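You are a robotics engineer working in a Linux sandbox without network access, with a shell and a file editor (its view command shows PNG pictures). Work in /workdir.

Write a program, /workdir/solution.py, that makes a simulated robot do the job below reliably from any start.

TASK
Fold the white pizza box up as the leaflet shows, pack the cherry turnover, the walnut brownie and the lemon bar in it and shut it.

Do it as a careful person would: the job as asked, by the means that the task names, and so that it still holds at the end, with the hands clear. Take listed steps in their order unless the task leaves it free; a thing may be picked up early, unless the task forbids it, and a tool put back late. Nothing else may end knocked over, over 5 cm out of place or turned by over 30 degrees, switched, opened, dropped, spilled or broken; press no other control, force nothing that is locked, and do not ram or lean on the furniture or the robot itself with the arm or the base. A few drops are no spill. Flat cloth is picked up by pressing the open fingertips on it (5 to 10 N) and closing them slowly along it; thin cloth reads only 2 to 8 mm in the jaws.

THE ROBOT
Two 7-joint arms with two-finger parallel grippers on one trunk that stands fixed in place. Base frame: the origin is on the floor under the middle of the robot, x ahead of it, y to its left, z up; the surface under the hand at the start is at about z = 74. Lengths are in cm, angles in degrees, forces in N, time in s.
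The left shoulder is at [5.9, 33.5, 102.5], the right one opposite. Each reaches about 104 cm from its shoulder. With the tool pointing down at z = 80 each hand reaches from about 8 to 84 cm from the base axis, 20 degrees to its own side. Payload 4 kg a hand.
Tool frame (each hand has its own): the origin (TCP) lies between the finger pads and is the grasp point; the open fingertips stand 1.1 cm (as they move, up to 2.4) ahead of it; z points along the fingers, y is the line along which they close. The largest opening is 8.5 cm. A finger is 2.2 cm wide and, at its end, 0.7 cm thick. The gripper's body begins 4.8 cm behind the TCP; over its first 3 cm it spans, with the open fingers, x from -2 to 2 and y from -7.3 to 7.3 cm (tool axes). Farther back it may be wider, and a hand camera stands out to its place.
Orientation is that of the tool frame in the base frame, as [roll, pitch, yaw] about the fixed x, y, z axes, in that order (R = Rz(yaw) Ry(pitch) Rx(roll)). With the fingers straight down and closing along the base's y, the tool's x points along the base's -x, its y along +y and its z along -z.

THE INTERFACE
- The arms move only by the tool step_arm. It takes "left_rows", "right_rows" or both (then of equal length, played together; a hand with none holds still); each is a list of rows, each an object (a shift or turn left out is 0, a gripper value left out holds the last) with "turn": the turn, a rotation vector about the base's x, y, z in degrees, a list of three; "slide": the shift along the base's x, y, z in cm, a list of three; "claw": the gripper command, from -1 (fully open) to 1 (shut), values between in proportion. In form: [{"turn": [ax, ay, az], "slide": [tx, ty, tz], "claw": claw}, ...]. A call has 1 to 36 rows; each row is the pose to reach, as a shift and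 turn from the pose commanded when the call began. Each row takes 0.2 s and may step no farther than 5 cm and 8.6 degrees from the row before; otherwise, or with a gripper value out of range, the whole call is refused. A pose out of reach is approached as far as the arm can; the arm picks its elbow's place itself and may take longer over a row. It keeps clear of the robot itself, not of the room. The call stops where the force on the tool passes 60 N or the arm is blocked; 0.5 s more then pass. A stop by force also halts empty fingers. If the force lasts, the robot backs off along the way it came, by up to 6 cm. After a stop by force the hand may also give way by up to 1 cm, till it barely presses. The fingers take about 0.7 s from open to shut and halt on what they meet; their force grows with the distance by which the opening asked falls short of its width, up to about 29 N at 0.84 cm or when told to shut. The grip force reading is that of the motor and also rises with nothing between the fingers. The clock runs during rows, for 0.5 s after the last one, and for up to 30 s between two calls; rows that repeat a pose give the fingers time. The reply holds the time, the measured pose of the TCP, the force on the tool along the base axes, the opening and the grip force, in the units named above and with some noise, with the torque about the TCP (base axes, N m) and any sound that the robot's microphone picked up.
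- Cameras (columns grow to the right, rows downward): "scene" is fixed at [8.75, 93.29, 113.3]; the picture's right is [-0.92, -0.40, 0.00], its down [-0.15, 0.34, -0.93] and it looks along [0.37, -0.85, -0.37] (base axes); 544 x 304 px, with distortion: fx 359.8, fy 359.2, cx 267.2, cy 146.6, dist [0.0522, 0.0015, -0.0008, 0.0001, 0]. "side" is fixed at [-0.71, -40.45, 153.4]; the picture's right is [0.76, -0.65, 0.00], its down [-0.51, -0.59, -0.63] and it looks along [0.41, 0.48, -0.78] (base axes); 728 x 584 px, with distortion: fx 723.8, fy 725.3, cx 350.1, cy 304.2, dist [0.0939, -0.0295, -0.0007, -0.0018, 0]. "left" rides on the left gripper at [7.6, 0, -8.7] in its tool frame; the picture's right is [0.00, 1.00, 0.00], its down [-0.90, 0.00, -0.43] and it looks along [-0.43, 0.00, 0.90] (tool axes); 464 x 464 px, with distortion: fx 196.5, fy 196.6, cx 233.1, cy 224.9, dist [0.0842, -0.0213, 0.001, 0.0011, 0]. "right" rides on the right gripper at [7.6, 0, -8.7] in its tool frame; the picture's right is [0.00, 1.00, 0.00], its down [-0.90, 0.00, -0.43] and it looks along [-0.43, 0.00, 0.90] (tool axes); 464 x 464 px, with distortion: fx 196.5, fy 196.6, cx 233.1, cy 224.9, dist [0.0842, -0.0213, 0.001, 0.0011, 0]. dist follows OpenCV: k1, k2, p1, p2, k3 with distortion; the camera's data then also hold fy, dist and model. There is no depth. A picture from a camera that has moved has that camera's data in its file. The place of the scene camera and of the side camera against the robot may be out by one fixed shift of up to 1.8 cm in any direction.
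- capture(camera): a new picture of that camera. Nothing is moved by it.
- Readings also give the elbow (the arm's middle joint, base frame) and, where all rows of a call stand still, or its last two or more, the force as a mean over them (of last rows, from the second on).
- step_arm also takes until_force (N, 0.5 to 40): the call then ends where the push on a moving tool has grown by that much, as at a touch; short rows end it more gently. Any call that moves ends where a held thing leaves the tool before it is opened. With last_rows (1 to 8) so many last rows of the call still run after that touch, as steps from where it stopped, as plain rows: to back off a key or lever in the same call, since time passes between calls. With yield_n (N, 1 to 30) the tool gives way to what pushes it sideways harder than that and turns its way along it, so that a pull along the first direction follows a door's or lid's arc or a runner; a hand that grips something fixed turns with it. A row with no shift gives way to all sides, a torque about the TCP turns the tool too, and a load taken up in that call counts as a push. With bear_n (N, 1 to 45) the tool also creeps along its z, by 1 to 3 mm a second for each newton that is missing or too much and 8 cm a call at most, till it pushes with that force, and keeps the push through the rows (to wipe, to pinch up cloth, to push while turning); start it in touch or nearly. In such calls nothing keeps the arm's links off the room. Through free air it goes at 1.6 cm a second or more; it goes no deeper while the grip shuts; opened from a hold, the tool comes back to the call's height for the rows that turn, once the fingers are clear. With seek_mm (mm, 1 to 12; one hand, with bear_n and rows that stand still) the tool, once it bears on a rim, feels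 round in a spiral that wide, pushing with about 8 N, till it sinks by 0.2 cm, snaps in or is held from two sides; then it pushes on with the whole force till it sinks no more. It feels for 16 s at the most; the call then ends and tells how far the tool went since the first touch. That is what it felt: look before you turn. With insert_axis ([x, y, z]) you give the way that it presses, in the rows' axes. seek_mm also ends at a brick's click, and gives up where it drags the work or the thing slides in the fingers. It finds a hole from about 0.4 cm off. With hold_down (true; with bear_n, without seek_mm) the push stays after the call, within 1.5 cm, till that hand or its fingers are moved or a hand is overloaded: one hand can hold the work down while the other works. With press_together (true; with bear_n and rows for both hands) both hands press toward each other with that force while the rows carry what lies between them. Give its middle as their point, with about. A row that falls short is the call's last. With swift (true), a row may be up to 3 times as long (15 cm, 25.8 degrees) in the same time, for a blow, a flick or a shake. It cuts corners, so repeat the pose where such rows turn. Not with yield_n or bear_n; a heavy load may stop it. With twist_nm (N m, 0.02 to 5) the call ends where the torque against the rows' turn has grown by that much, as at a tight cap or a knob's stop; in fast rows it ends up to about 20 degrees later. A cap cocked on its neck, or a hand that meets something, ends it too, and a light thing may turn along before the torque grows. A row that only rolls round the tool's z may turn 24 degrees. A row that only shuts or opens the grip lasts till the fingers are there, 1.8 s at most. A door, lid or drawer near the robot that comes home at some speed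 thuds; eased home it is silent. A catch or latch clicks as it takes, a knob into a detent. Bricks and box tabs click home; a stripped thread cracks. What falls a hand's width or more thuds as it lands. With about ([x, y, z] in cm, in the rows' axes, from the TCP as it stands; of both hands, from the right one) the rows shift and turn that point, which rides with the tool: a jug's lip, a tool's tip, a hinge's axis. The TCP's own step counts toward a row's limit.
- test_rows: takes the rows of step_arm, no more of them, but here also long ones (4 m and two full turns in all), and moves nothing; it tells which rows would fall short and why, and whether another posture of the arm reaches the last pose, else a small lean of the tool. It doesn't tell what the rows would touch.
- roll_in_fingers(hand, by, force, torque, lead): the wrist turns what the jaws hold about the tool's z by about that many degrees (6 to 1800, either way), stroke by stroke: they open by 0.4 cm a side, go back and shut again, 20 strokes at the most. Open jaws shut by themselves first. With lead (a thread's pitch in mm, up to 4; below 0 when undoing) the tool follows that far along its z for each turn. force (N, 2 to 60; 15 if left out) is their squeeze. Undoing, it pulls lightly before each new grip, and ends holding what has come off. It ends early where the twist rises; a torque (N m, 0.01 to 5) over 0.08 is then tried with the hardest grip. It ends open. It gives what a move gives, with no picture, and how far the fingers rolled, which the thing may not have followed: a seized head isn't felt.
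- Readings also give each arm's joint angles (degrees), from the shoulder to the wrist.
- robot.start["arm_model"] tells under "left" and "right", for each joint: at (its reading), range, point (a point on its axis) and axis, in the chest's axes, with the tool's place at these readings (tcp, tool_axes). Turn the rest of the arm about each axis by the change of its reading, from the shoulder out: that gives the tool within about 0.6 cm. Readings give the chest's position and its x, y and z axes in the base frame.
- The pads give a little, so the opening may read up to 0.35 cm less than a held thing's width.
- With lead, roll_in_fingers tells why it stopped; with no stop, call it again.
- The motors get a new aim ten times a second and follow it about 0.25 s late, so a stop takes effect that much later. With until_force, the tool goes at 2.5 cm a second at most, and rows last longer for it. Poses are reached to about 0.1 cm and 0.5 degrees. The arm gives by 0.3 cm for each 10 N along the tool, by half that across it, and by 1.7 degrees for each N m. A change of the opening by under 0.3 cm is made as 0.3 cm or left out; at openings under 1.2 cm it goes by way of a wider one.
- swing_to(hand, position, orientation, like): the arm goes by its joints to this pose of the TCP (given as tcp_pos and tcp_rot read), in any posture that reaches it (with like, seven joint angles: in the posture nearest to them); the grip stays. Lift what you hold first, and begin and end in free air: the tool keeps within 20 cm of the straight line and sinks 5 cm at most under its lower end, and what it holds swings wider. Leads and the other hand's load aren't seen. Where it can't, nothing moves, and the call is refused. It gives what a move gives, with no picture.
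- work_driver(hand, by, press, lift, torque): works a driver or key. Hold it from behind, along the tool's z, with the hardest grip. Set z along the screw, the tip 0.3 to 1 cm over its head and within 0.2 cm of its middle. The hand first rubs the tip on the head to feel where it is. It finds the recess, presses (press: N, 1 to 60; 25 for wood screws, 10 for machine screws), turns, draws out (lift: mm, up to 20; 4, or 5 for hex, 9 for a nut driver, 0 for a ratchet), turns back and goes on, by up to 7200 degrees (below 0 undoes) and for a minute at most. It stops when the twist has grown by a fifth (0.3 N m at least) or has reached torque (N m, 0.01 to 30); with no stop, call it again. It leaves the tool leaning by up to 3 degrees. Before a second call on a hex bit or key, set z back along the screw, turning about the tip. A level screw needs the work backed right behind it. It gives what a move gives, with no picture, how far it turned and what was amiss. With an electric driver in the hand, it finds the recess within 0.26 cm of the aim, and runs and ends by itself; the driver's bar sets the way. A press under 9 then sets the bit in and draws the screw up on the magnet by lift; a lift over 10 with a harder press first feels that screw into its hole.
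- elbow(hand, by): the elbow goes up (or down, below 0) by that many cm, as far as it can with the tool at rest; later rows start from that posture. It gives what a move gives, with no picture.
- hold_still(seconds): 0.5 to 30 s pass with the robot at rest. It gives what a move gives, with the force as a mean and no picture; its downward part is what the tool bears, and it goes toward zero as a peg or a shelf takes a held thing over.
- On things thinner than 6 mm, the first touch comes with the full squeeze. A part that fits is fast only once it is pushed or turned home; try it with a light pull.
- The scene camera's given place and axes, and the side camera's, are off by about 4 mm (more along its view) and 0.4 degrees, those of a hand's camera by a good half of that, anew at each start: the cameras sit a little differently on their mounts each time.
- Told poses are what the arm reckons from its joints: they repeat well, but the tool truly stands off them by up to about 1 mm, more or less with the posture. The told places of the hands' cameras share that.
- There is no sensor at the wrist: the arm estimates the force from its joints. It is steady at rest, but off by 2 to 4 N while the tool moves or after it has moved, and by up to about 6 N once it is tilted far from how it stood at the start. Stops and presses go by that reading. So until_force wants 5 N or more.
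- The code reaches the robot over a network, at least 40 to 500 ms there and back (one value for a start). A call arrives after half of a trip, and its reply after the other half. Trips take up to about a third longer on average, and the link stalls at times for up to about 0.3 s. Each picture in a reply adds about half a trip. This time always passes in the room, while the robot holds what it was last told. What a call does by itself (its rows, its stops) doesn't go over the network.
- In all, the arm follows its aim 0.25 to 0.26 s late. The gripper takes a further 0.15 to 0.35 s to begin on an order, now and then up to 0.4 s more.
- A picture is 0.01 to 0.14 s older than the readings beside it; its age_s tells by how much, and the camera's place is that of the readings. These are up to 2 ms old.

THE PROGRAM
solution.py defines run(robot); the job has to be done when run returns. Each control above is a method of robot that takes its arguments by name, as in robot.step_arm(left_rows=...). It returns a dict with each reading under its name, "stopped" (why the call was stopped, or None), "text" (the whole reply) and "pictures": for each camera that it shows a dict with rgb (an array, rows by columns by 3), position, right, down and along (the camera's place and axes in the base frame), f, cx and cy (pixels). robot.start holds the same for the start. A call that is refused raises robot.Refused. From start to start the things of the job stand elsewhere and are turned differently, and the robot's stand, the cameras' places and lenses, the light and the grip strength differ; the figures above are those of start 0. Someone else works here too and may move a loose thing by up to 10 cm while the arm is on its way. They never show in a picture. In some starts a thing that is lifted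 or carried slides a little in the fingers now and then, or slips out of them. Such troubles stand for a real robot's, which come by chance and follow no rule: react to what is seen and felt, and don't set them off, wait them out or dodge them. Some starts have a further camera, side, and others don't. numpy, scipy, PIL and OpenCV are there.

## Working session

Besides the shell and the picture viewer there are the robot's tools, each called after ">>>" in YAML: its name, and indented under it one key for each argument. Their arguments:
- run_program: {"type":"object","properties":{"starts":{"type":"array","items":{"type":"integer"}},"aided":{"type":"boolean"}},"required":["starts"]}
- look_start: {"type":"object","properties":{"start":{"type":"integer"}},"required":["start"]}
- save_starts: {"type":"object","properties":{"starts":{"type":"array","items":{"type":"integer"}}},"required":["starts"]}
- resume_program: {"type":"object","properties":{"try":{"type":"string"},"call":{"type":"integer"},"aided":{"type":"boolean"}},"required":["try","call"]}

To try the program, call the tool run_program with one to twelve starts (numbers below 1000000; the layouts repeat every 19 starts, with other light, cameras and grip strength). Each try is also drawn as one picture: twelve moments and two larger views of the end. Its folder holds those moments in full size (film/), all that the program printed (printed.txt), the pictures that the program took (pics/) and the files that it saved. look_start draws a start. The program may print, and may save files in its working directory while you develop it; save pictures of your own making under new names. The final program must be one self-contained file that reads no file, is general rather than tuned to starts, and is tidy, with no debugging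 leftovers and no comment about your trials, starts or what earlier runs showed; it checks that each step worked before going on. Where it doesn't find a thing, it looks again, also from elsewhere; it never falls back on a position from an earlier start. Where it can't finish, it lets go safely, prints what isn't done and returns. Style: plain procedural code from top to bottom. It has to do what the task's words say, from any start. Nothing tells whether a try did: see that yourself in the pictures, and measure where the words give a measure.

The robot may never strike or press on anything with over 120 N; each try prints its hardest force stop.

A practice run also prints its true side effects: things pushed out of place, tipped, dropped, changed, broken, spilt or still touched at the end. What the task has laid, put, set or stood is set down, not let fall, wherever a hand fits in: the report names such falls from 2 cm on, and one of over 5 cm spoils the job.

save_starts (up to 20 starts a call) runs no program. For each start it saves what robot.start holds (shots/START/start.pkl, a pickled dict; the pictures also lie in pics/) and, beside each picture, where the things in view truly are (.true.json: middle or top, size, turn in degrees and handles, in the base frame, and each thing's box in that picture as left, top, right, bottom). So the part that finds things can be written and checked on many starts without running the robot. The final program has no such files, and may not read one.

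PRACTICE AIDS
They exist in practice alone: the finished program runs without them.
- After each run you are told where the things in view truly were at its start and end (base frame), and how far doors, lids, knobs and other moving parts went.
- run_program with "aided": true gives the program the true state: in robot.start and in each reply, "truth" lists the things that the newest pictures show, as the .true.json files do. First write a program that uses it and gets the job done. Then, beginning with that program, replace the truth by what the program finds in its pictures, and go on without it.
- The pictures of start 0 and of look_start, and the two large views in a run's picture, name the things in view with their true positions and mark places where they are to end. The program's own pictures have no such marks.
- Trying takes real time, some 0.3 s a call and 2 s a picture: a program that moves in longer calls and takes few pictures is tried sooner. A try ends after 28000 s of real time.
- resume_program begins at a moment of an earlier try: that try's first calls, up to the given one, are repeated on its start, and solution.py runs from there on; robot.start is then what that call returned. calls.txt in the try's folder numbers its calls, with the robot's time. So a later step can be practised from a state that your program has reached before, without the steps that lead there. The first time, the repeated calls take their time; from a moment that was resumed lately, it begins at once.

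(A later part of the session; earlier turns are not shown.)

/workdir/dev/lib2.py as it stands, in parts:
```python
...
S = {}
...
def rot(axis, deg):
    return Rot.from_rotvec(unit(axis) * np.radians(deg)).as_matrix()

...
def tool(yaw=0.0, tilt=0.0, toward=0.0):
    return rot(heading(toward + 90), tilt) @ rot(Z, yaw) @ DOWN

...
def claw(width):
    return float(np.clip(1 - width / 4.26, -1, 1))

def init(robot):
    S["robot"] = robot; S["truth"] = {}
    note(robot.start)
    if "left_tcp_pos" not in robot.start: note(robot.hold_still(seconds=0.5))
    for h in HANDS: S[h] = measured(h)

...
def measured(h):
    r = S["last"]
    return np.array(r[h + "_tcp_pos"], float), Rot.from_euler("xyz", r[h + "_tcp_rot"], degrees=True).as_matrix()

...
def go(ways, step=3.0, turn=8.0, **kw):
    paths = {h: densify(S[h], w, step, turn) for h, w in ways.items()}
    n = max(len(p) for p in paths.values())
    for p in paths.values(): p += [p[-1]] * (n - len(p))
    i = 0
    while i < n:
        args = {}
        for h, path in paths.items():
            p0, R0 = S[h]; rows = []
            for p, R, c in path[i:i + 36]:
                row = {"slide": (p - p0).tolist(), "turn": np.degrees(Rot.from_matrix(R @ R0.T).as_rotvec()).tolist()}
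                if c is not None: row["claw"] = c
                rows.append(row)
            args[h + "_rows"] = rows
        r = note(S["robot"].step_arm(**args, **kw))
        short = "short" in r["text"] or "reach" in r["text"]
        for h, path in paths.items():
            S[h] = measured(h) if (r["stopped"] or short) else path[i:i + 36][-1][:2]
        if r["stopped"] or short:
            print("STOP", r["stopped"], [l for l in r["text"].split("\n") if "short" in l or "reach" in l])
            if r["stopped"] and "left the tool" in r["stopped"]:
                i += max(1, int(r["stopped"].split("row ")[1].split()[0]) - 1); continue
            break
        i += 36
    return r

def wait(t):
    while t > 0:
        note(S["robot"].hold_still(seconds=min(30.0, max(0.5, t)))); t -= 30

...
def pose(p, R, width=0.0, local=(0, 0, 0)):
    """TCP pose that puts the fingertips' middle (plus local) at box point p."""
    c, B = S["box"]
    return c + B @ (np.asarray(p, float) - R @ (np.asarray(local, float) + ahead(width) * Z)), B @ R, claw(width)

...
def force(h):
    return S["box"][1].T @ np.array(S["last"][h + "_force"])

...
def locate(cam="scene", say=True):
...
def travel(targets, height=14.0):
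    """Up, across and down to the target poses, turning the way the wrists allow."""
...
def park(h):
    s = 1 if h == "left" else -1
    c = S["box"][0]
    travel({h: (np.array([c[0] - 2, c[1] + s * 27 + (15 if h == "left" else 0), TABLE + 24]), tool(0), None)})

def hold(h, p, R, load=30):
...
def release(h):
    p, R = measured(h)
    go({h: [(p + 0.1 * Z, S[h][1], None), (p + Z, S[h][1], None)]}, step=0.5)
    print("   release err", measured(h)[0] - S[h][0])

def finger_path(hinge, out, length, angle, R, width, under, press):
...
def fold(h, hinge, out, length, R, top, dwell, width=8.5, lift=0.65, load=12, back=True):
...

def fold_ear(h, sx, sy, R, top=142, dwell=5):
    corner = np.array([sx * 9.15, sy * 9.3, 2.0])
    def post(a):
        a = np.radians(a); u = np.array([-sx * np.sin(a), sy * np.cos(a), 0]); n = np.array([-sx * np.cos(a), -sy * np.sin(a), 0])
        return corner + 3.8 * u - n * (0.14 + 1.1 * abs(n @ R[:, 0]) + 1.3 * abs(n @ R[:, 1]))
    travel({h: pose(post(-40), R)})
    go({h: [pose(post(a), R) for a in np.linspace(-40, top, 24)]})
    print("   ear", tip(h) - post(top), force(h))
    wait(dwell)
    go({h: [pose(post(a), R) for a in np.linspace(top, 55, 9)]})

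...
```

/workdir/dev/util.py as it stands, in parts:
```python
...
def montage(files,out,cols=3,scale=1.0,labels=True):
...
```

View /workdir/runs/019_start16/film.png

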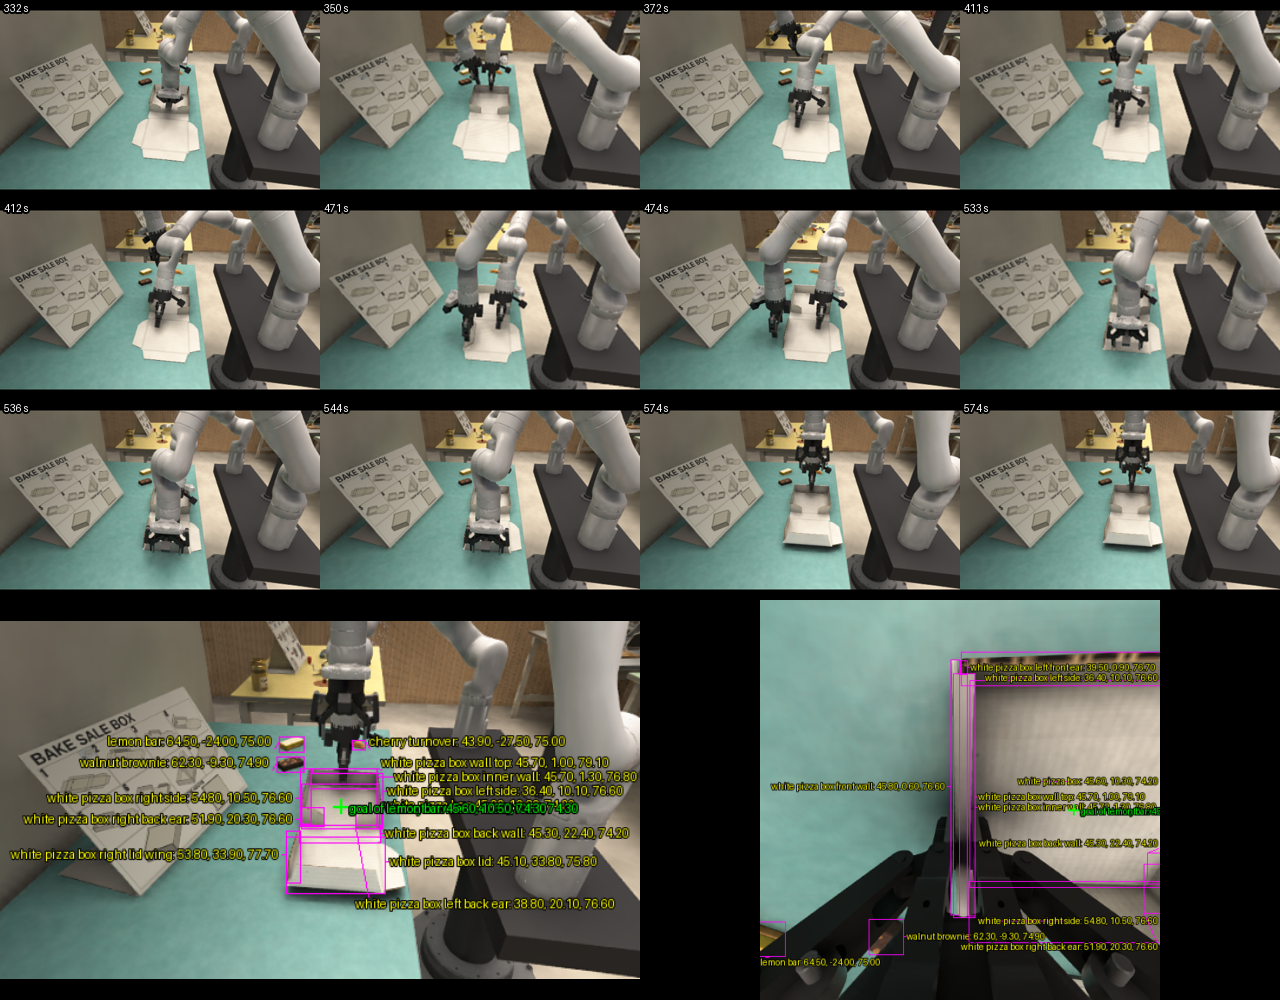

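```bash
cd /workdir; head -12 runs/019_start16/printed.txt | cut -c1-260; tail -82 runs/019_start16/calls.txt | sed 's/step_arm/s/; s/ s / /' | tr '\n' ';'
```

```text
   box [45.7, 10.7, 74.1] 0.0 0 FW=90 IW=100 LBE=78 LFE=90 LS=89 RBE=78 RS=89 WT=78 t=360
STOP None ['left hand out of reach, approached as far as the arm can: row 4 (row 4: the arm would meet the other arm; short by 0.5 cm and 0.0 degrees)']
   hold [-0.4 -0.2  8.1] [0.06 0.12 0.54] [ 4.43 19.92  0.43]   hold [ 1.4  2.9 16.2] [0.31 0.45 1.62] [ 4.42 19.92  0.41]   hold [ 0.3 -0.1 23.3] [0.39 0.52 2.23] [ 4.41 19.91  0.41]
   box [45.7, 10.7, 74.2] 0.0 0 FW=90 IW=100 LBE=78 LFE=90 LS=89 RBE=78 RS=89 WT=78 t=371
STOP None ['left hand out of reach, approached as far as the arm can: row 6 (row 6: the arm would meet the other arm; short by 0.8 cm and 3.0 degrees)']
STOP None ['left hand out of reach, approached as far as the arm can: row 1 (row 1: the arm would meet the other arm; short by 0.4 cm and 1.0 degrees)']
STOP None ['left hand out of reach, approached as far as the arm can: row 2 (row 2: the arm would meet the other arm; short by 0.3 cm and 1.0 degrees)']
   pre A -17.36 19.82 B -12.57 21.83 F -0.8 -0.4STOP None ['left hand out of reach, approached as far as the arm can: row 3 (row 3: the arm would meet the other arm; short by 0.4 cm and 1.0 degrees)']
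   lift1.20 A -17.36 19.82 B -12.57 21.83 F -0.8 -0.4STOP None ['left hand out of reach, approached as far as the arm can: row 3 (row 3: the arm would meet the other arm; short by 0.4 cm and 1.0 degrees)']
   up A -17.36 19.82 B -12.57 21.83 F -0.7 -0.3STOP None ['left hand out of reach, approached as far as the arm can: row 2 (row 2: the arm would meet the other arm; short by 0.3 cm and 1.0 degrees)']
   swap A -17.36 19.82 B -12.57 21.83 F -0.8 -0.3STOP None ['left hand out of reach, approached as far as the arm can: row 1 (row 1: the arm would meet the other arm; short by 2.0 cm and 8.0 degrees)']
   rise A -17.36 19.82 B -12.57 21.83 F -0.8 -0.4
137 358.4 s;138 358.6 capture;139 360.8 s;140 360.9 capture;141 362.5 s;142 366.2 s;143 367.1 s;144 368.0 s;145 369.0 s;146 370.3 s;147 371.4 s;148 371.6 capture;149 373.6 s;150 374.4 s;151 375.5 s;152 376.8 s;153 378.1 s;154 379.1 s;155 380.0 s;156 380.9 s;157 382.0 s;158 383.1 s;159 384.2 s;160 385.2 s;161 410.9 hold_still;162 411.8 s;163 412.0 capture;164 414.2 s;165 415.2 s;166 417.7 s;167 418.6 s;168 419.5 s;169 420.6 s;170 421.9 s;171 422.9 s;172 423.1 capture;173 426.5 s;174 427.6 s;175 430.3 s;176 432.6 s;177 433.8 s;178 436.1 s;179 438.6 s;180 445.3 s;181 471.0 hold_still;182 474.0 s;183 474.2 capture;184 476.4 s;185 478.7 s;186 479.6 s;187 480.4 s;188 481.5 s;189 482.8 s;190 483.9 s;191 484.1 capture;192 488.6 s;193 489.7 s;194 492.4 s;195 494.1 s;196 495.4 s;197 497.6 s;198 499.9 s;199 507.2 s;200 532.9 hold_still;201 536.1 s;202 536.3 capture;203 538.5 s;204 542.1 s;205 543.9 s;206 544.1 capture;207 546.3 s;208 547.4 s;209 550.0 s;210 551.5 s;211 552.8 s;212 555.1 s;213 563.0 s;214 566.8 s;215 570.5 s;216 570.7 capture;217 573.5 s;218 573.7 capture;
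```

```bash
cd /workdir; cat > dev/e9.py <<'EOF'
def run(robot):
    init(robot); locate()
    S["right"]=measured("right"); go({"right":[(S["right"][0]-0.3*Z,S["right"][1],None)]}); S["right"]=measured("right")
    h="left"; go({h:[(S[h][0]+np.array([0,20,8]),S[h][1],None)]})
    park("left")
    hold("right", [4.5, 22, 0], tool(0, 15, -110), 35); locate()
    fold("left", np.array([-8.7, 25.0, 0]), -X, 4.12, tool(0), 155, 25, lift=0.6); locate()
    release("right"); 
    travel({"right": pose([0, -9.3, 2.2], tool(0), 4)})
    go({"right": [pose([0, -9.3, 2.2], tool(0), 0)] * 3}); locate()
    h="left"; R=tool(270)
    fold(h, np.array([0, 14.48, 0]), Y, 18.46, R, 40, 0, load=6, back=False); locate()
    def at(y,z): return pose([0,y,z],R,8.5,(-1.1,0,0))
    for y,z in ((25,14.0),(20,17),(15,19),(10,20)):
        go({h:[at(y,z)]},step=1); print(force(h),end=""); locate()
    def edge(a, r=16.5):
        a = np.radians(a)
        return at(9.67 - r * np.sin(a) + 0.14 * np.cos(a), 4.95 + r * np.cos(a) + 0.14 * np.sin(a))
    go({h: [edge(a) for a in np.arange(3, 31, 3)]}); locate()
EOF
cat dev/lib2.py dev/e9.py > solution.py
```

```text
(no output)
```

>>> resume_program:
  try: "019_start16"
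  call: 203
  aided: true

```text
start 16: the program ran to its end; ended at 663 s after 49 calls; force stops 0; side effects: pie box front is still touched; pie box inner is still touched; picture: runs/020_start16/film.png
truly, at the start (base frame, cm): white pizza box middle [44.9, 13.5, 74.1], turned 0.0 degrees; cherry turnover middle [43.9, -27.5, 75.0], turned 160.0 degrees; white pizza box inside top [44.9, 13.7, 74.3], turned 0.0 degrees; walnut brownie middle [62.3, -9.3, 74.9], turned 40.0 degrees; lemon bar middle [64.5, -24.0, 75.0], turned -130.0 degrees; white pizza box left side middle [33.4, 13.5, 74.1], turned to 0.0 degrees (shut 90.0, open 0.0); white pizza box back wall middle [44.9, 25.6, 74.1], turned to -0.0 degrees (shut 90.0, open 0.0); white pizza box front wall middle [45.0, 1.5, 74.1], turned to -0.0 degrees (shut 90.0, open 0.0); white pizza box right side middle [56.5, 13.6, 74.1], turned to 0.0 degrees (shut 90.0, open 0.0); white pizza box left back ear middle [33.3, 25.5, 74.1], turned to 0.0 degrees (shut 90.0, open 0.0); white pizza box wall top middle [45.0, -1.3, 74.1], turned to -0.0 degrees (shut 90.0, open 0.0); white pizza box left front ear middle [33.5, 1.2, 74.1], turned to -0.0 degrees (shut 90.0, open 0.0); white pizza box right back ear middle [56.4, 25.6, 74.1], turned to 0.0 degrees (shut 90.0, open 0.0); white pizza box right front ear middle [56.6, 1.4, 74.1], turned to -0.0 degrees (shut 90.0, open 0.0); white pizza box inner wall middle [45.1, -4.0, 74.1], turned to 0.0 degrees (shut 90.0, open 0.0); white pizza box lid middle [44.8, 37.2, 74.1], turned to 0.0 degrees (shut 90.0, open 0.0)
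truly, at the end (base frame, cm): white pizza box middle [45.7, 10.3, 74.2], turned 0.0 degrees; cherry turnover middle [43.9, -27.5, 75.0], turned 160.0 degrees; white pizza box inside top [45.7, 10.5, 74.3], turned 0.0 degrees; walnut brownie middle [62.3, -9.3, 74.9], turned 40.0 degrees; lemon bar middle [64.5, -24.0, 75.0], turned -130.0 degrees; white pizza box wall top middle [45.8, 1.0, 79.0], turned to 77.6 degrees (shut 90.0, open 0.0); white pizza box inner wall middle [45.8, 1.3, 76.7], turned to 102.8 degrees (shut 90.0, open 0.0); white pizza box front wall middle [45.8, 0.6, 76.6], turned to 89.7 degrees (shut 90.0, open 0.0); white pizza box right front ear middle [52.0, 1.0, 76.6], turned to 89.6 degrees (shut 90.0, open 0.0); white pizza box left front ear middle [39.5, 0.9, 76.6], turned to 89.6 degrees (shut 90.0, open 0.0); white pizza box right side middle [54.9, 10.4, 76.6], turned to 88.7 degrees (shut 90.0, open 0.0); white pizza box left side middle [36.5, 10.2, 76.6], turned to 88.7 degrees (shut 90.0, open 0.0); white pizza box right back ear middle [52.2, 20.2, 76.7], turned to 78.0 degrees (shut 90.0, open 0.0); white pizza box left back ear middle [39.1, 20.1, 76.7], turned to 78.1 degrees (shut 90.0, open 0.0); white pizza box back wall middle [45.6, 22.4, 74.2], turned to -1.2 degrees (shut 90.0, open 0.0); white pizza box right lid wing middle [54.2, 32.5, 80.0], turned to 91.7 degrees (shut 90.0, open 0.0)
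truly, parts that move: white pizza box left side turns from 90 (shut) to 0 (open) degrees: 0 at the start, 0 to 88.8 on the way, 88.7 at the end; white pizza box back wall turns from 90 (shut) to 0 (open) degrees: -0 at the start, -1.2 to -0 on the way, -1.2 at the end; white pizza box front wall turns from 90 (shut) to 0 (open) degrees: -0 at the start, -0 to 90.4 on the way, 89.7 at the end; white pizza box right side turns from 90 (shut) to 0 (open) degrees: 0 at the start, 0 to 88.8 on the way, 88.7 at the end; white pizza box left back ear turns from 90 (shut) to 0 (open) degrees: 0 at the start, 0 to 78.4 on the way, 78.1 at the end; white pizza box wall top turns from 90 (shut) to 0 (open) degrees: -0 at the start, -0 to 78.4 on the way, 77.6 at the end; white pizza box left front ear turns from 90 (shut) to 0 (open) degrees: -0 at the start, -0 to 89.9 on the way, 89.6 at the end; white pizza box right back ear turns from 90 (shut) to 0 (open) degrees: 0 at the start, 0 to 78.3 on the way, 78 at the end
   box [45.6, 10.3, 74.2] 1.1 0 IW=101 LBE=78 LS=89 LF=102 RBE=78 RLW=92 RS=89 WT=78 t=538
   hold [0.4 1.5 7.1] [0.13 0.18 0.8 ] [ 4.45 21.95  0.46]   hold [ 0.5  0.8 19.6] [0.41 0.53 2.12] [ 4.46 21.95  0.43]   hold [ 0.7  1.7 26.2] [0.59 0.73 2.85] [ 4.5  21.95  0.42]
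   box [45.6, 10.3, 74.2] 1.1 0 IW=101 LBE=78 LS=89 LF=102 RBE=78 RFE=90 RLW=92 RS=89 WT=78 t=560
   pre A -0.13 -0.10 B 0.40 0.05 F 7.2 4.3   lift0.89 A -0.17 0.15 B 0.34 0.01 F 10.2 -0.7   up A -0.22 0.49 B 0.27 0.01 F 10.9 -0.6   swap A 0.22 0.66 B -0.32 0.08 F 9.7 -2.9   rise A -0.86 1.84 B -0.93 1.84 F 11.6 -2.2
   at 148 F [-14.24  -1.72  10.3 ]   at 154 F [-14.51  -0.51   8.7 ]
   box [45.7, 10.3, 74.2] 0.6 0 IW=101 LBE=78 LLW=95 LS=89 LF=102 RBE=78 RFE=90 RLW=92 RS=89 WT=78 t=613
   release err [0.01 0.02 0.02]
   box [45.6, 10.3, 74.2] 0.6 0 FW=90 IW=102 LBE=78 LFE=90 LLW=95 LS=89 LF=102 RBE=78 RFE=90 RLW=92 RS=89 WT=78 t=621
   pre A -0.23 -0.05 B 0.37 0.10 F 5.6 4.8   lift0.62 A -0.35 0.21 B 0.21 0.04 F 6.3 0.3   up A -0.35 0.63 B 0.27 0.05 F 2.8 -1.7   swap A 0.19 0.69 B -0.38 0.06 F 5.8 0.6   rise A -2.58 8.40 B -2.60 8.42 F 8.6 0.4
   at 39 F [-0.34  6.4  -2.4 ]
   box [45.7, 10.0, 74.1] 0.6 0 FW=90 IW=103 LBE=78 LFE=90 LLW=94 LS=89 L=31 LF=102 RBE=78 RFE=90 RLW=92 RS=89 WT=78 t=651
[-0.1  0.2 -3.3]   box [45.7, 10.3, 74.1] 0.6 0 FW=90 IW=103 LBE=78 LFE=90 LLW=94 LS=89 L=46 LF=102 RBE=78 RFE=90 RLW=92 RS=89 WT=78 t=653
[ 0.08 -1.7  -4.9 ]   box [45.7, 10.3, 74.3] 0.6 1 FW=90 IW=103 LBE=78 LFE=90 LLW=94 LS=89 L=58 LF=102 RBE=78 RFE=90 RLW=92 RS=89 WT=78 t=655
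[ 0.11  1.3  -4.6 ]   box [45.7, 10.3, 74.3] 0.6 1 FW=90 IW=103 LBE=78 LFE=90 LLW=94 LS=89 L=74 LF=102 RBE=78 RFE=90 RLW=92 RS=89 WT=78 t=657
[-0.29  1.4  -5.2 ]   box [45.7, 10.3, 74.2] 0.6 0 FW=90 IW=103 LBE=78 LFE=90 LLW=94 LS=89 L=27 LF=102 RBE=78 RFE=90 RLW=92 RS=89 WT=78 t=659
   box [45.7, 10.3, 74.2] 0.6 0 FW=90 IW=103 LBE=78 LFE=90 LLW=94 LS=89 L=27 LF=102 RBE=78 RFE=90 RLW=92 RS=89 WT=78 t=662
```

```bash
cd /workdir; tail -52 runs/020_start16/calls.txt | sed 's/step_arm/s/; s/ s / /' | tr '\n' ';' | cut -c1-700
cat > dev/e10.py <<'EOF'
def lid_frame(bw, lh):
    """origin at the lid's hinge, axes of the lid (y along, z inner normal) in the box frame"""
    return np.array([0, 9.67, 0.14]) + rot(X, bw) @ [0, 4.81, 0], rot(X, bw + lh)
def run(robot):
    init(robot); locate()
    travel({"right": pose([-6, -9.3, 2.2], tool(0), 4)})
    go({"right": [pose([-6, -9.3, 2.2], tool(0), 0)] * 3}); locate()
    h="left"; G=tool(90,40,90)
    def wing(bw, w=0, back=0):
        o, A = lid_frame(bw, 0)
        return pose(o + A @ (np.array([8.62, 7.0, 1.6]) - back * G[:, 2]), A @ G, w)
    travel({h: wing(0, 3, 6)})
    go({h: [wing(0, 3)]}); go({h: [wing(0, 0)] * 3}); print(S["last"]["left_gripper_width"]); locate()
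    go({h: [wing(a) for a in np.arange(3, 89, 3)]}); print(force(h), force("right")); locate(); locate("side")
    wait(20)
    go({h: [wing(a) for a in np.arange(85, 54, -3)]}); locate()
    go({h: [wing(55, 3)] * 3}); locate()
    go({h: [wing(55, 3, 8)]}); locate()
EOF
cat dev/lib2.py dev/e10.py > solution.py
```

```text
201 536.1 s;202 536.3 capture;203 538.5 s;204 538.7 capture;205 539.6 s;206 542.7 s;207 550.6 s;208 552.5 s;209 554.8 s;210 555.7 s;211 556.6 s;212 557.9 s;213 559.4 s;214 560.5 s;215 560.6 capture;216 564.7 s;217 565.8 s;218 568.5 s;219 570.5 s;220 571.8 s;221 574.0 s;222 576.5 s;223 583.2 s;224 584.3 s;225 610.0 hold_still;226 613.0 s;227 613.2 capture;228 615.8 s;229 619.5 s;230 621.3 s;231 621.4 capture;232 629.4 s;233 631.5 s;234 632.6 s;235 635.2 s;236 636.7 s;237 638.0 s;238 640.3 s;239 648.2 s;240 649.8 s;241 651.1 s;242 651.3 capture;243 653.1 s;244 653.3 capture;245 655.2 s;246 655.4 capture;247 657.4 s;248 657.6 capture;249 659.5 s;250 659.7 capture;251 662.5 s;252 662.7 capture;
```

>>> resume_program:
  try: "020_start16"
  call: 228
  aided: true

```text
start 16: the program ran to its end; ended at 664 s after 18 calls; force stops 0; side effects: pie box front is still touched; pie box inner is still touched; picture: runs/021_start16/film.png
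truly, at the start (base frame, cm): white pizza box middle [44.9, 13.5, 74.1], turned 0.0 degrees; cherry turnover middle [43.9, -27.5, 75.0], turned 160.0 degrees; white pizza box inside top [44.9, 13.7, 74.3], turned 0.0 degrees; walnut brownie middle [62.3, -9.3, 74.9], turned 40.0 degrees; lemon bar middle [64.5, -24.0, 75.0], turned -130.0 degrees; white pizza box left side middle [33.4, 13.5, 74.1], turned to 0.0 degrees (shut 90.0, open 0.0); white pizza box back wall middle [44.9, 25.6, 74.1], turned to -0.0 degrees (shut 90.0, open 0.0); white pizza box front wall middle [45.0, 1.5, 74.1], turned to -0.0 degrees (shut 90.0, open 0.0); white pizza box right side middle [56.5, 13.6, 74.1], turned to 0.0 degrees (shut 90.0, open 0.0); white pizza box left back ear middle [33.3, 25.5, 74.1], turned to 0.0 degrees (shut 90.0, open 0.0); white pizza box wall top middle [45.0, -1.3, 74.1], turned to -0.0 degrees (shut 90.0, open 0.0); white pizza box left front ear middle [33.5, 1.2, 74.1], turned to -0.0 degrees (shut 90.0, open 0.0); white pizza box right back ear middle [56.4, 25.6, 74.1], turned to 0.0 degrees (shut 90.0, open 0.0); white pizza box right front ear middle [56.6, 1.4, 74.1], turned to -0.0 degrees (shut 90.0, open 0.0); white pizza box inner wall middle [45.1, -4.0, 74.1], turned to 0.0 degrees (shut 90.0, open 0.0); white pizza box lid middle [44.8, 37.2, 74.1], turned to 0.0 degrees (shut 90.0, open 0.0)
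truly, at the end (base frame, cm): white pizza box middle [45.7, 10.1, 74.3], turned 0.0 degrees; cherry turnover middle [43.9, -27.5, 75.0], turned 160.0 degrees; white pizza box inside top [45.7, 10.3, 74.4], turned 0.0 degrees; walnut brownie middle [62.3, -9.3, 74.9], turned 40.0 degrees; lemon bar middle [64.5, -24.0, 75.0], turned -130.0 degrees; white pizza box left front ear middle [39.4, 0.7, 76.7], turned to 89.6 degrees (shut 90.0, open 0.0); white pizza box wall top middle [45.6, 0.8, 79.2], turned to 74.0 degrees (shut 90.0, open 0.0); white pizza box inner wall middle [45.7, 1.1, 76.9], turned to 106.3 degrees (shut 90.0, open 0.0); white pizza box front wall middle [45.7, 0.4, 76.7], turned to 89.9 degrees (shut 90.0, open 0.0); white pizza box left side middle [36.4, 10.0, 76.6], turned to 88.6 degrees (shut 90.0, open 0.0); white pizza box right lid wing middle [54.1, 29.2, 84.5], turned to 88.9 degrees (shut 90.0, open 0.0); white pizza box lid flap middle [45.3, 34.8, 90.6], turned to 102.0 degrees (shut 90.0, open 0.0); white pizza box lid middle [45.4, 30.4, 82.8], turned to 26.6 degrees (shut 90.0, open 0.0); white pizza box right side middle [54.8, 10.1, 76.8], turned to 88.6 degrees (shut 90.0, open 0.0); white pizza box right back ear middle [52.1, 20.0, 76.8], turned to 79.2 degrees (shut 90.0, open 0.0); white pizza box left back ear middle [39.0, 19.9, 76.6], turned to 79.2 degrees (shut 90.0, open 0.0)
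truly, parts that move: white pizza box left side turns from 90 (shut) to 0 (open) degrees: 0 at the start, 0 to 88.7 on the way, 88.6 at the end; white pizza box back wall turns from 90 (shut) to 0 (open) degrees: -0 at the start, -0.1 to 52.9 on the way, 21.2 at the end; white pizza box front wall turns from 90 (shut) to 0 (open) degrees: -0 at the start, -0 to 90.5 on the way, 89.9 at the end; white pizza box right side turns from 90 (shut) to 0 (open) degrees: 0 at the start, 0 to 88.7 on the way, 88.6 at the end; white pizza box left back ear turns from 90 (shut) to 0 (open) degrees: 0 at the start, 0 to 86.1 on the way, 79.2 at the end; white pizza box wall top turns from 90 (shut) to 0 (open) degrees: -0 at the start, -0 to 78.1 on the way, 74 at the end; white pizza box left front ear turns from 90 (shut) to 0 (open) degrees: -0 at the start, -0 to 89.6 on the way, 89.6 at the end; white pizza box right back ear turns from 90 (shut) to 0 (open) degrees: 0 at the start, 0 to 86.1 on the way, 79.2 at the end
   box [45.6, 10.2, 74.1] 0.6 0 IW=101 LBE=78 LLW=95 LS=89 LF=102 RBE=78 RLW=92 RS=89 WT=78 t=615
   box [45.6, 10.2, 74.2] 0.6 0 FW=90 IW=102 LBE=78 LLW=95 LS=89 LF=102 RBE=78 RLW=92 RS=89 WT=78 t=621
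0.28
   box [45.6, 10.2, 74.1] 0.6 0 FW=90 IW=102 LBE=78 LLW=94 LS=89 LF=102 RBE=78 RLW=90 RS=89 WT=78 t=629
[ 2.5  10.08 -4.9 ] [-3.79 -8.66  4.  ]
   box [45.9, 10.3, 75.1] 0.0 4 BW=51 FW=90 IW=106 LBE=81 LLW=94 LS=88 L=51 LF=102 RBE=86 RLW=90 RS=88 WT=74 t=636
   box [45.9, 10.3, 75.0] 0.0 4 BW=52 FW=90 IW=106 LBE=86 LLW=94 LS=88 L=50 LF=102 RBE=86 RLW=90 RS=88 WT=74 t=636
   box [45.9, 10.3, 74.7] -0.6 3 BW=26 FW=90 IW=106 LBE=81 LLW=94 LS=89 L=39 LF=102 RBE=81 RLW=89 RS=89 WT=74 t=660
   box [45.7, 10.1, 74.3] 0.0 1 BW=21 FW=90 IW=106 LBE=79 LLW=94 LS=89 L=27 LF=102 RBE=79 RLW=89 RS=89 WT=74 t=662
   box [45.7, 10.1, 74.3] 0.6 1 BW=21 FW=90 IW=106 LBE=79 LLW=94 LS=89 L=27 LF=102 RBE=79 RLW=89 RS=89 WT=74 t=664
```

```bash
cd /workdir; sed -i 's/def fold_ear(h, sx, sy, R, top=142, dwell=5):/def fold_ear(h, sx, sy, R, top=142, dwell=5, start=-40):/; s/pose(post(-40), R)/pose(post(start), R)/; s/np.linspace(-40, top, 24)/np.linspace(start, top, 24)/' dev/lib2.py
python3 - <<'EOF'
s=open('/workdir/dev/e10.py').read()
s=s.replace('''    h="left"; G''','''    fold_ear("left",1,1,tool(270),165,10,60); fold_ear("left",-1,1,tool(270),165,10,60); locate()
    go({"left":[pose([0,15,12],tool(270))]}); park("left")
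    h="left"; G''').replace('''    go({h: [wing(a) for a in np.arange(3, 89, 3)]}); print(force(h), force("right")); locate(); locate("side")''','''    for a0 in (0,22,44,66):
        go({h: [wing(a) for a in np.arange(a0+2, a0+23, 2)]}); print(force(h), force("right"),end=""); locate("side")''').replace("locate()","locate('side')")
open('/workdir/dev/e10.py','w').write(s)
EOF
cat dev/lib2.py dev/e10.py > solution.py
```

```text
(no output)
```

>>> resume_program:
  try: "020_start16"
  call: 228
  aided: true

```text
start 16: the program ran to its end; ended at 735 s after 36 calls; force stops 0; side effects: pie box front is still touched; pie box inner is still touched; picture: runs/022_start16/film.png
truly, at the start (base frame, cm): white pizza box middle [44.9, 13.5, 74.1], turned 0.0 degrees; cherry turnover middle [43.9, -27.5, 75.0], turned 160.0 degrees; white pizza box inside top [44.9, 13.7, 74.3], turned 0.0 degrees; walnut brownie middle [62.3, -9.3, 74.9], turned 40.0 degrees; lemon bar middle [64.5, -24.0, 75.0], turned -130.0 degrees; white pizza box left side middle [33.4, 13.5, 74.1], turned to 0.0 degrees (shut 90.0, open 0.0); white pizza box back wall middle [44.9, 25.6, 74.1], turned to -0.0 degrees (shut 90.0, open 0.0); white pizza box front wall middle [45.0, 1.5, 74.1], turned to -0.0 degrees (shut 90.0, open 0.0); white pizza box right side middle [56.5, 13.6, 74.1], turned to 0.0 degrees (shut 90.0, open 0.0); white pizza box left back ear middle [33.3, 25.5, 74.1], turned to 0.0 degrees (shut 90.0, open 0.0); white pizza box wall top middle [45.0, -1.3, 74.1], turned to -0.0 degrees (shut 90.0, open 0.0); white pizza box left front ear middle [33.5, 1.2, 74.1], turned to -0.0 degrees (shut 90.0, open 0.0); white pizza box right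 back ear middle [56.4, 25.6, 74.1], turned to 0.0 degrees (shut 90.0, open 0.0); white pizza box right front ear middle [56.6, 1.4, 74.1], turned to -0.0 degrees (shut 90.0, open 0.0); white pizza box inner wall middle [45.1, -4.0, 74.1], turned to 0.0 degrees (shut 90.0, open 0.0); white pizza box lid middle [44.8, 37.2, 74.1], turned to 0.0 degrees (shut 90.0, open 0.0)
truly, at the end (base frame, cm): white pizza box middle [45.6, 10.2, 74.2], turned 1.0 degrees; cherry turnover middle [43.9, -27.5, 75.0], turned 160.0 degrees; white pizza box inside top [45.6, 10.4, 74.3], turned 1.0 degrees; walnut brownie middle [62.3, -9.3, 74.9], turned 40.0 degrees; lemon bar middle [64.5, -24.0, 75.0], turned -130.0 degrees; white pizza box left front ear middle [39.5, 0.8, 76.6], turned to 89.6 degrees (shut 90.0, open 0.0); white pizza box wall top middle [45.7, 0.8, 79.0], turned to 77.0 degrees (shut 90.0, open 0.0); white pizza box inner wall middle [45.7, 1.2, 76.7], turned to 103.4 degrees (shut 90.0, open 0.0); white pizza box front wall middle [45.7, 0.5, 76.6], turned to 89.7 degrees (shut 90.0, open 0.0); white pizza box left side middle [36.4, 10.1, 76.6], turned to 88.7 degrees (shut 90.0, open 0.0); white pizza box right lid wing middle [54.1, 30.8, 83.7], turned to 90.4 degrees (shut 90.0, open 0.0); white pizza box lid middle [45.4, 31.4, 81.9], turned to -0.9 degrees (shut 90.0, open 0.0); white pizza box right side middle [54.8, 10.3, 76.6], turned to 88.7 degrees (shut 90.0, open 0.0); white pizza box lid flap middle [45.4, 37.6, 88.4], turned to 101.9 degrees (shut 90.0, open 0.0); white pizza box left back ear middle [39.0, 19.1, 76.6], turned to 96.4 degrees (shut 90.0, open 0.0); white pizza box right back ear middle [52.1, 19.3, 76.6], turned to 96.1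 degrees (shut 90.0, open 0.0)
truly, parts that move: white pizza box left side turns from 90 (shut) to 0 (open) degrees: 0 at the start, 0 to 88.7 on the way, 88.7 at the end; white pizza box back wall turns from 90 (shut) to 0 (open) degrees: -0 at the start, -0 to 86.7 on the way, 34.5 at the end; white pizza box front wall turns from 90 (shut) to 0 (open) degrees: -0 at the start, -0 to 90.5 on the way, 89.7 at the end; white pizza box right side turns from 90 (shut) to 0 (open) degrees: 0 at the start, 0 to 88.7 on the way, 88.7 at the end; white pizza box left back ear turns from 90 (shut) to 0 (open) degrees: 0 at the start, 0 to 162.1 on the way, 96.4 at the end; white pizza box wall top turns from 90 (shut) to 0 (open) degrees: -0 at the start, -0 to 78 on the way, 77 at the end; white pizza box left front ear turns from 90 (shut) to 0 (open) degrees: -0 at the start, -0 to 89.6 on the way, 89.6 at the end; white pizza box right back ear turns from 90 (shut) to 0 (open) degrees: 0 at the start, 0 to 160.9 on the way, 96.1 at the end
   box [45.6, 10.2, 74.1] 0.6 0 IW=101 LBE=78 LLW=95 LS=89 LF=102 RBE=78 RLW=92 RS=89 WT=78 t=615
   box [45.6, 10.2, 74.2] 0.6 0 FW=90 IW=102 LBE=78 LLW=95 LS=89 LF=102 RBE=78 RLW=92 RS=89 WT=78 t=621
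   ear [-0.04 -0.07  0.09] [-1.79  0.62 -4.5 ]
   ear [-0.01 -0.06  0.1 ] [ 0.71  0.59 -2.8 ]
   box [45.6, 10.2, 74.2] 0.6 0 FW=90 IW=103 LBE=96 LLW=94 LS=89 LF=102 RBE=96 RLW=92 RS=89 WT=78 t=672
0.28
   box [45.6, 10.1, 74.1] 0.6 0 FW=90 IW=103 LBE=96 LLW=94 LS=89 LF=102 RBE=96 RLW=90 RS=89 WT=77 t=693
[ 2.04  4.48 -3.7 ] [-2.84 -3.77  0.7 ]   box [45.6, 10.1, 74.4] 0.6 1 BW=14 FW=90 IW=103 LBE=96 LLW=94 LS=89 L=8 LF=102 RBE=96 RLW=90 RS=89 WT=77 t=696
[ 1.12  2.29 -3.2 ] [-2.73 -3.17  0.3 ]   box [45.6, 10.1, 74.3] 0.6 1 BW=38 FW=90 IW=103 LBE=96 LLW=94 LS=89 L=6 LF=102 RBE=96 RLW=90 RS=89 WT=77 t=700
[ 1.63  3.48 -3.1 ] [-2.93 -2.97  0.3 ]   box [45.6, 10.1, 74.2] 0.6 0 BW=63 FW=90 IW=103 LBE=96 LLW=94 LS=89 L=4 LF=102 RBE=96 RLW=90 RS=89 WT=77 t=703
[ 2.11  1.38 -3.  ] [-2.83 -2.77  0.7 ]   box [45.6, 10.1, 74.2] 0.6 0 BW=86 FW=90 IW=103 LBE=96 LLW=94 LS=89 L=3 LF=102 RBE=96 RLW=90 RS=89 WT=77 t=707
   box [45.6, 10.2, 74.1] 0.6 0 BW=55 FW=90 IW=103 LBE=96 LLW=94 LS=89 LF=102 RBE=96 RLW=90 RS=89 WT=77 t=731
   box [45.6, 10.2, 74.2] 0.6 0 BW=34 FW=90 IW=103 LBE=96 LLW=94 LS=89 LF=102 RBE=96 RLW=90 RS=89 WT=77 t=732
   box [45.6, 10.2, 74.2] 0.6 0 BW=34 FW=90 IW=103 LBE=96 LLW=94 LS=89 LF=102 RBE=96 RLW=90 RS=89 WT=77 t=735
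```

```bash
cd /workdir; tail -2 runs/022_start16/calls.txt; cat > dev/e11.py <<'EOF'
def run(robot):
    init(robot); locate("side")
    h="left"; R=tool(270); H=np.array([0,9.67,0])
    travel({h: finger_path(H, Y, 23.27, 33, R, 8.5, 2.5, -3)}, height=26)
    go({h:[finger_path(H, Y, 23.27, a, R, 8.5, 2.5, 0) for a in np.arange(33,90,3)]}); locate("side")
    def at(y,z): return pose([0,y,z],R,8.5,(-1.1,0,0))
    def edge(a, r=15.8):
        a = np.radians(a)
        return at(9.67 - r * np.sin(a) + 0.14 * np.cos(a), 4.95 + r * np.cos(a) + 0.14 * np.sin(a))
    go({h: [edge(a) for a in np.arange(3, 34, 3)]}); locate("side")
    go({"right": [S["right"] + (claw(3),)] * 3}); locate("side")
    p=S["right"][0]; go({"right": [(p+4*Z, S["right"][1], None), (p+[0,-20,12], S["right"][1], None)]}); locate("side")
    for a0 in (33,48,63,72,81):
        go({h: [edge(a) for a in np.arange(a0+3, a0+(16 if a0<60 else 10), 3)]}); print(force(h),end=""); locate("side")
    for dz in (0.3,0.6,1.0):
        p,Rr,c=edge(90); go({h:[(p-dz*Z,Rr,c)]},step=0.2); print(force(h),end=""); locate("side")
    go({h:[(p+dz*Z,Rr,c)]},step=0.2); locate("side")
    go({h:[(p+12*Z,Rr,c)]},step=0.5); locate("side"); wait(10); locate("scene")
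EOF
cat dev/lib2.py dev/e11.py > solution.py
```

```text
263 735.0 s step_arm
264 735.2 s capture
```

>>> resume_program:
  try: "022_start16"
  call: 263
  aided: true

```text
start 16: the program ran to its end; ended at 782 s after 32 calls; force stops 0; side effects: pie box lid is still touched; picture: runs/023_start16/film.png
truly, at the start (base frame, cm): white pizza box middle [44.9, 13.5, 74.1], turned 0.0 degrees; cherry turnover middle [43.9, -27.5, 75.0], turned 160.0 degrees; white pizza box inside top [44.9, 13.7, 74.3], turned 0.0 degrees; walnut brownie middle [62.3, -9.3, 74.9], turned 40.0 degrees; lemon bar middle [64.5, -24.0, 75.0], turned -130.0 degrees; white pizza box left side middle [33.4, 13.5, 74.1], turned to 0.0 degrees (shut 90.0, open 0.0); white pizza box back wall middle [44.9, 25.6, 74.1], turned to -0.0 degrees (shut 90.0, open 0.0); white pizza box front wall middle [45.0, 1.5, 74.1], turned to -0.0 degrees (shut 90.0, open 0.0); white pizza box right side middle [56.5, 13.6, 74.1], turned to 0.0 degrees (shut 90.0, open 0.0); white pizza box left back ear middle [33.3, 25.5, 74.1], turned to 0.0 degrees (shut 90.0, open 0.0); white pizza box wall top middle [45.0, -1.3, 74.1], turned to -0.0 degrees (shut 90.0, open 0.0); white pizza box left front ear middle [33.5, 1.2, 74.1], turned to -0.0 degrees (shut 90.0, open 0.0); white pizza box right back ear middle [56.4, 25.6, 74.1], turned to 0.0 degrees (shut 90.0, open 0.0); white pizza box right front ear middle [56.6, 1.4, 74.1], turned to -0.0 degrees (shut 90.0, open 0.0); white pizza box inner wall middle [45.1, -4.0, 74.1], turned to 0.0 degrees (shut 90.0, open 0.0); white pizza box lid middle [44.8, 37.2, 74.1], turned to 0.0 degrees (shut 90.0, open 0.0)
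truly, at the end (base frame, cm): white pizza box middle [45.9, -15.4, 74.1], turned 0.0 degrees; cherry turnover middle [44.0, -28.1, 75.0], turned 167.0 degrees; walnut brownie middle [62.3, -9.3, 74.9], turned 40.0 degrees; lemon bar middle [64.5, -24.0, 75.0], turned -130.0 degrees; white pizza box lid middle [45.9, -13.8, 83.3], turned to 60.8 degrees (shut 90.0, open 0.0); white pizza box lid flap middle [45.9, -22.4, 85.8], turned to 102.1 degrees (shut 90.0, open 0.0); white pizza box left lid wing middle [37.3, -15.0, 81.8], turned to 94.4 degrees (shut 90.0, open 0.0); white pizza box back wall middle [45.9, -5.8, 76.6], turned to 90.7 degrees (shut 90.0, open 0.0); white pizza box right back ear middle [52.4, -6.4, 76.6], turned to 95.8 degrees (shut 90.0, open 0.0); white pizza box right side middle [55.1, -15.4, 76.6], turned to 88.6 degrees (shut 90.0, open 0.0); white pizza box left back ear middle [39.4, -6.3, 76.6], turned to 96.0 degrees (shut 90.0, open 0.0); white pizza box left side middle [36.7, -15.4, 76.6], turned to 88.7 degrees (shut 90.0, open 0.0); white pizza box wall top middle [45.8, -24.7, 79.0], turned to 75.1 degrees (shut 90.0, open 0.0); white pizza box inner wall middle [45.8, -24.4, 76.8], turned to 103.7 degrees (shut 90.0, open 0.0); white pizza box front wall middle [45.8, -25.1, 76.6], turned to 89.6 degrees (shut 90.0, open 0.0); white pizza box left front ear middle [39.6, -24.7, 76.6], turned to 89.6 degrees (shut 90.0, open 0.0)
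truly, parts that move: white pizza box left side turns from 90 (shut) to 0 (open) degrees: 0 at the start, 0 to 88.7 on the way, 88.7 at the end; white pizza box back wall turns from 90 (shut) to 0 (open) degrees: -0 at the start, -0 to 90.7 on the way, 90.7 at the end; white pizza box front wall turns from 90 (shut) to 0 (open) degrees: -0 at the start, -0 to 90.5 on the way, 89.6 at the end; white pizza box right side turns from 90 (shut) to 0 (open) degrees: 0 at the start, 0 to 88.7 on the way, 88.6 at the end; white pizza box left back ear turns from 90 (shut) to 0 (open) degrees: 0 at the start, 0 to 162.1 on the way, 96 at the end; white pizza box wall top turns from 90 (shut) to 0 (open) degrees: -0 at the start, -0 to 78 on the way, 75.1 at the end; white pizza box left front ear turns from 90 (shut) to 0 (open) degrees: -0 at the start, -0 to 89.6 on the way, 89.6 at the end; white pizza box right back ear turns from 90 (shut) to 0 (open) degrees: 0 at the start, 0 to 160.9 on the way, 95.8 at the end
 FW=90 IW=104 LBE=96 LLW=94 LS=89 L=31 LF=102 RBE=96 RLW=90 RS=89 WT=75 t=757
[ 0.11  0.7  -2.8 ]   box [45.8, -6.0, 74.1] 0.6 0 BW=91 FW=90 IW=104 LBE=96 LFE=90 LLW=94 LS=89 L=44 LF=102 RBE=96 RLW=90 RS=89 WT=75 t=760
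[-5.45 14.76 16.2 ]   box [46.0, -12.8, 74.1] -1.1 0 BW=91 FW=90 IW=104 LBE=96 LFE=90 LLW=94 LS=89 L=52 LF=113 RBE=96 RLW=90 RS=89 WT=75 t=762
STOP None ['left hand out of reach, approached as far as the arm can: row 2 (row 2: the arm would meet the other arm; short by 1.8 cm and 0.0 degrees)']
[-1.01  0.28 -3.1 ]   box [45.9, -15.4, 74.1] 0.0 0 BW=91 FW=90 IW=104 LBE=96 LFE=90 LLW=94 LS=89 L=61 LF=102 RBE=96 RLW=90 RS=89 WT=75 t=763
STOP None ['left hand out of reach, approached as far as the arm can: row 1 (row 1: the arm would meet the other arm; short by 2.6 cm and 0.0 degrees)']
[-1.3  0.3 -3.1]   box [45.9, -15.4, 74.1] 0.0 0 BW=91 FW=90 IW=104 LBE=96 LFE=90 LLW=94 LS=89 L=61 LF=102 RBE=96 RLW=90 RS=89 WT=75 t=764
STOP None ['left hand out of reach, approached as far as the arm can: row 2 (row 2: the arm would meet the other arm; short by 0.4 cm and 0.0 degrees)']
[-1.2  0.3 -3. ]   box [45.9, -15.4, 74.1] 0.0 0 BW=91 FW=90 IW=104 LBE=96 LFE=90 LLW=94 LS=89 L=61 LF=102 RBE=96 RLW=90 RS=89 WT=75 t=765
STOP None ['left hand out of reach, approached as far as the arm can: row 2 (row 2: the arm would meet the other arm; short by 0.4 cm and 0.0 degrees)']
[-1.2  0.1 -3. ]   box [45.9, -15.4, 74.1] 0.0 0 BW=91 FW=90 IW=104 LBE=96 LFE=90 LLW=94 LS=89 L=61 LF=102 RBE=96 RLW=90 RS=89 WT=75 t=767
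STOP None ['left hand out of reach, approached as far as the arm can: row 2 (row 2: the arm would meet the other arm; short by 0.4 cm and 0.0 degrees)']
[-1.1  0.1 -3. ]   box [45.9, -15.4, 74.1] 0.0 0 BW=91 FW=90 IW=104 LBE=96 LFE=90 LLW=94 LS=89 L=61 LF=102 RBE=96 RLW=90 RS=89 WT=75 t=768
STOP None ['left hand out of reach, approached as far as the arm can: row 2 (row 2: the arm would meet the other arm; short by 0.4 cm and 0.0 degrees)']
   box [45.9, -15.4, 74.1] 0.0 0 BW=91 FW=90 IW=104 LBE=96 LFE=90 LLW=94 LS=89 L=61 LF=102 RBE=96 RLW=90 RS=89 WT=75 t=769
STOP None ['left hand out of reach, approached as far as the arm can: row 1 (row 1: the arm would meet the other arm; short by 0.5 cm and 0.0 degrees)']
   box [45.9, -15.4, 74.1] 0.0 0 BW=91 FW=90 IW=104 LBE=96 LFE=90 LLW=94 LS=89 L=61 LF=102 RBE=96 RLW=90 RS=89 WT=75 t=771
   box [45.9, -15.4, 74.1] 0.0 0 BW=91 FW=90 IW=104 LBE=96 LFE=90 LLW=94 LS=89 L=61 LF=102 RBE=96 RLW=90 RS=89 WT=75 t=782
```

```bash
cd /workdir; head -5 runs/023_start16/printed.txt | cut -c1-200; tail -34 runs/023_start16/calls.txt | sed 's/step_arm/s/; s/ s / /' | tr '\n' ';' | cut -c1-300; python3 -c "
import sys,glob; sys.path.insert(0,'dev'); from util import *
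f=sorted(glob.glob('runs/023_start16/pics/*side.png'))[-16:]; print(f); montage(f[1:7],'dev/a.png',3,0.55)"
```

```text
   box [45.6, 10.2, 74.2] 0.6 0 BW=34 FW=90 IW=103 LBE=96 LLW=94 LS=89 LF=102 RBE=96 RLW=90 RS=89 WT=77 t=735
   box [45.7, 10.2, 74.2] 0.6 0 BW=82 FW=90 IW=104 LBE=96 LLW=94 LS=89 L=6 LF=102 RBE=96 RLW=90 RS=89 WT=77 t=747
   box [45.7, 10.1, 74.2] 0.6 0 BW=91 FW=90 IW=104 LBE=96 LLW=94 LS=89 L=32 LF=102 RBE=96 RLW=90 RS=89 WT=77 t=750
   box [45.7, 9.1, 74.1] 0.6 0 BW=91 FW=90 IW=104 LBE=96 LLW=94 LS=89 L=28 LF=102 RBE=96 RLW=90 RS=89 WT=75 t=752
   box [45.7, 6.0, 74.1] 0.6 0 BW=87 FW=90 IW=104 LBE=96 LLW=94 LS=89 L=22 LF=102 RBE=96 RLW=90 RS=89 WT=75 t=755
262 732.9 capture;263 735.0 s;264 735.2 capture;265 742.7 s;266 747.4 s;267 747.6 capture;268 750.6 s;269 750.8 capture;270 752.7 s;271 752.9 capture;272 755.7 s;273 755.9 capture;274 757.8 s;275 758.0 capture;276 760.0 s;277 760.2 capture;278 762.0 s;279 762.2 capture;280 763.3 s;281 763.5 capture;
['runs/023_start16/pics/313_side.png', 'runs/023_start16/pics/316_side.png', 'runs/023_start16/pics/318_side.png', 'runs/023_start16/pics/320_side.png', 'runs/023_start16/pics/322_side.png', 'runs/023_start16/pics/324_side.png', 'runs/023_start16/pics/326_side.png', 'runs/023_start16/pics/328_side.png', 'runs/023_start16/pics/330_side.png', 'runs/023_start16/pics/332_side.png', 'runs/023_start16/pics/334_side.png', 'runs/023_start16/pics/337_side.png', 'runs/023_start16/pics/339_side.png', 'runs/023_start16/pics/341_side.png', 'runs/023_start16/pics/343_side.png']
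```

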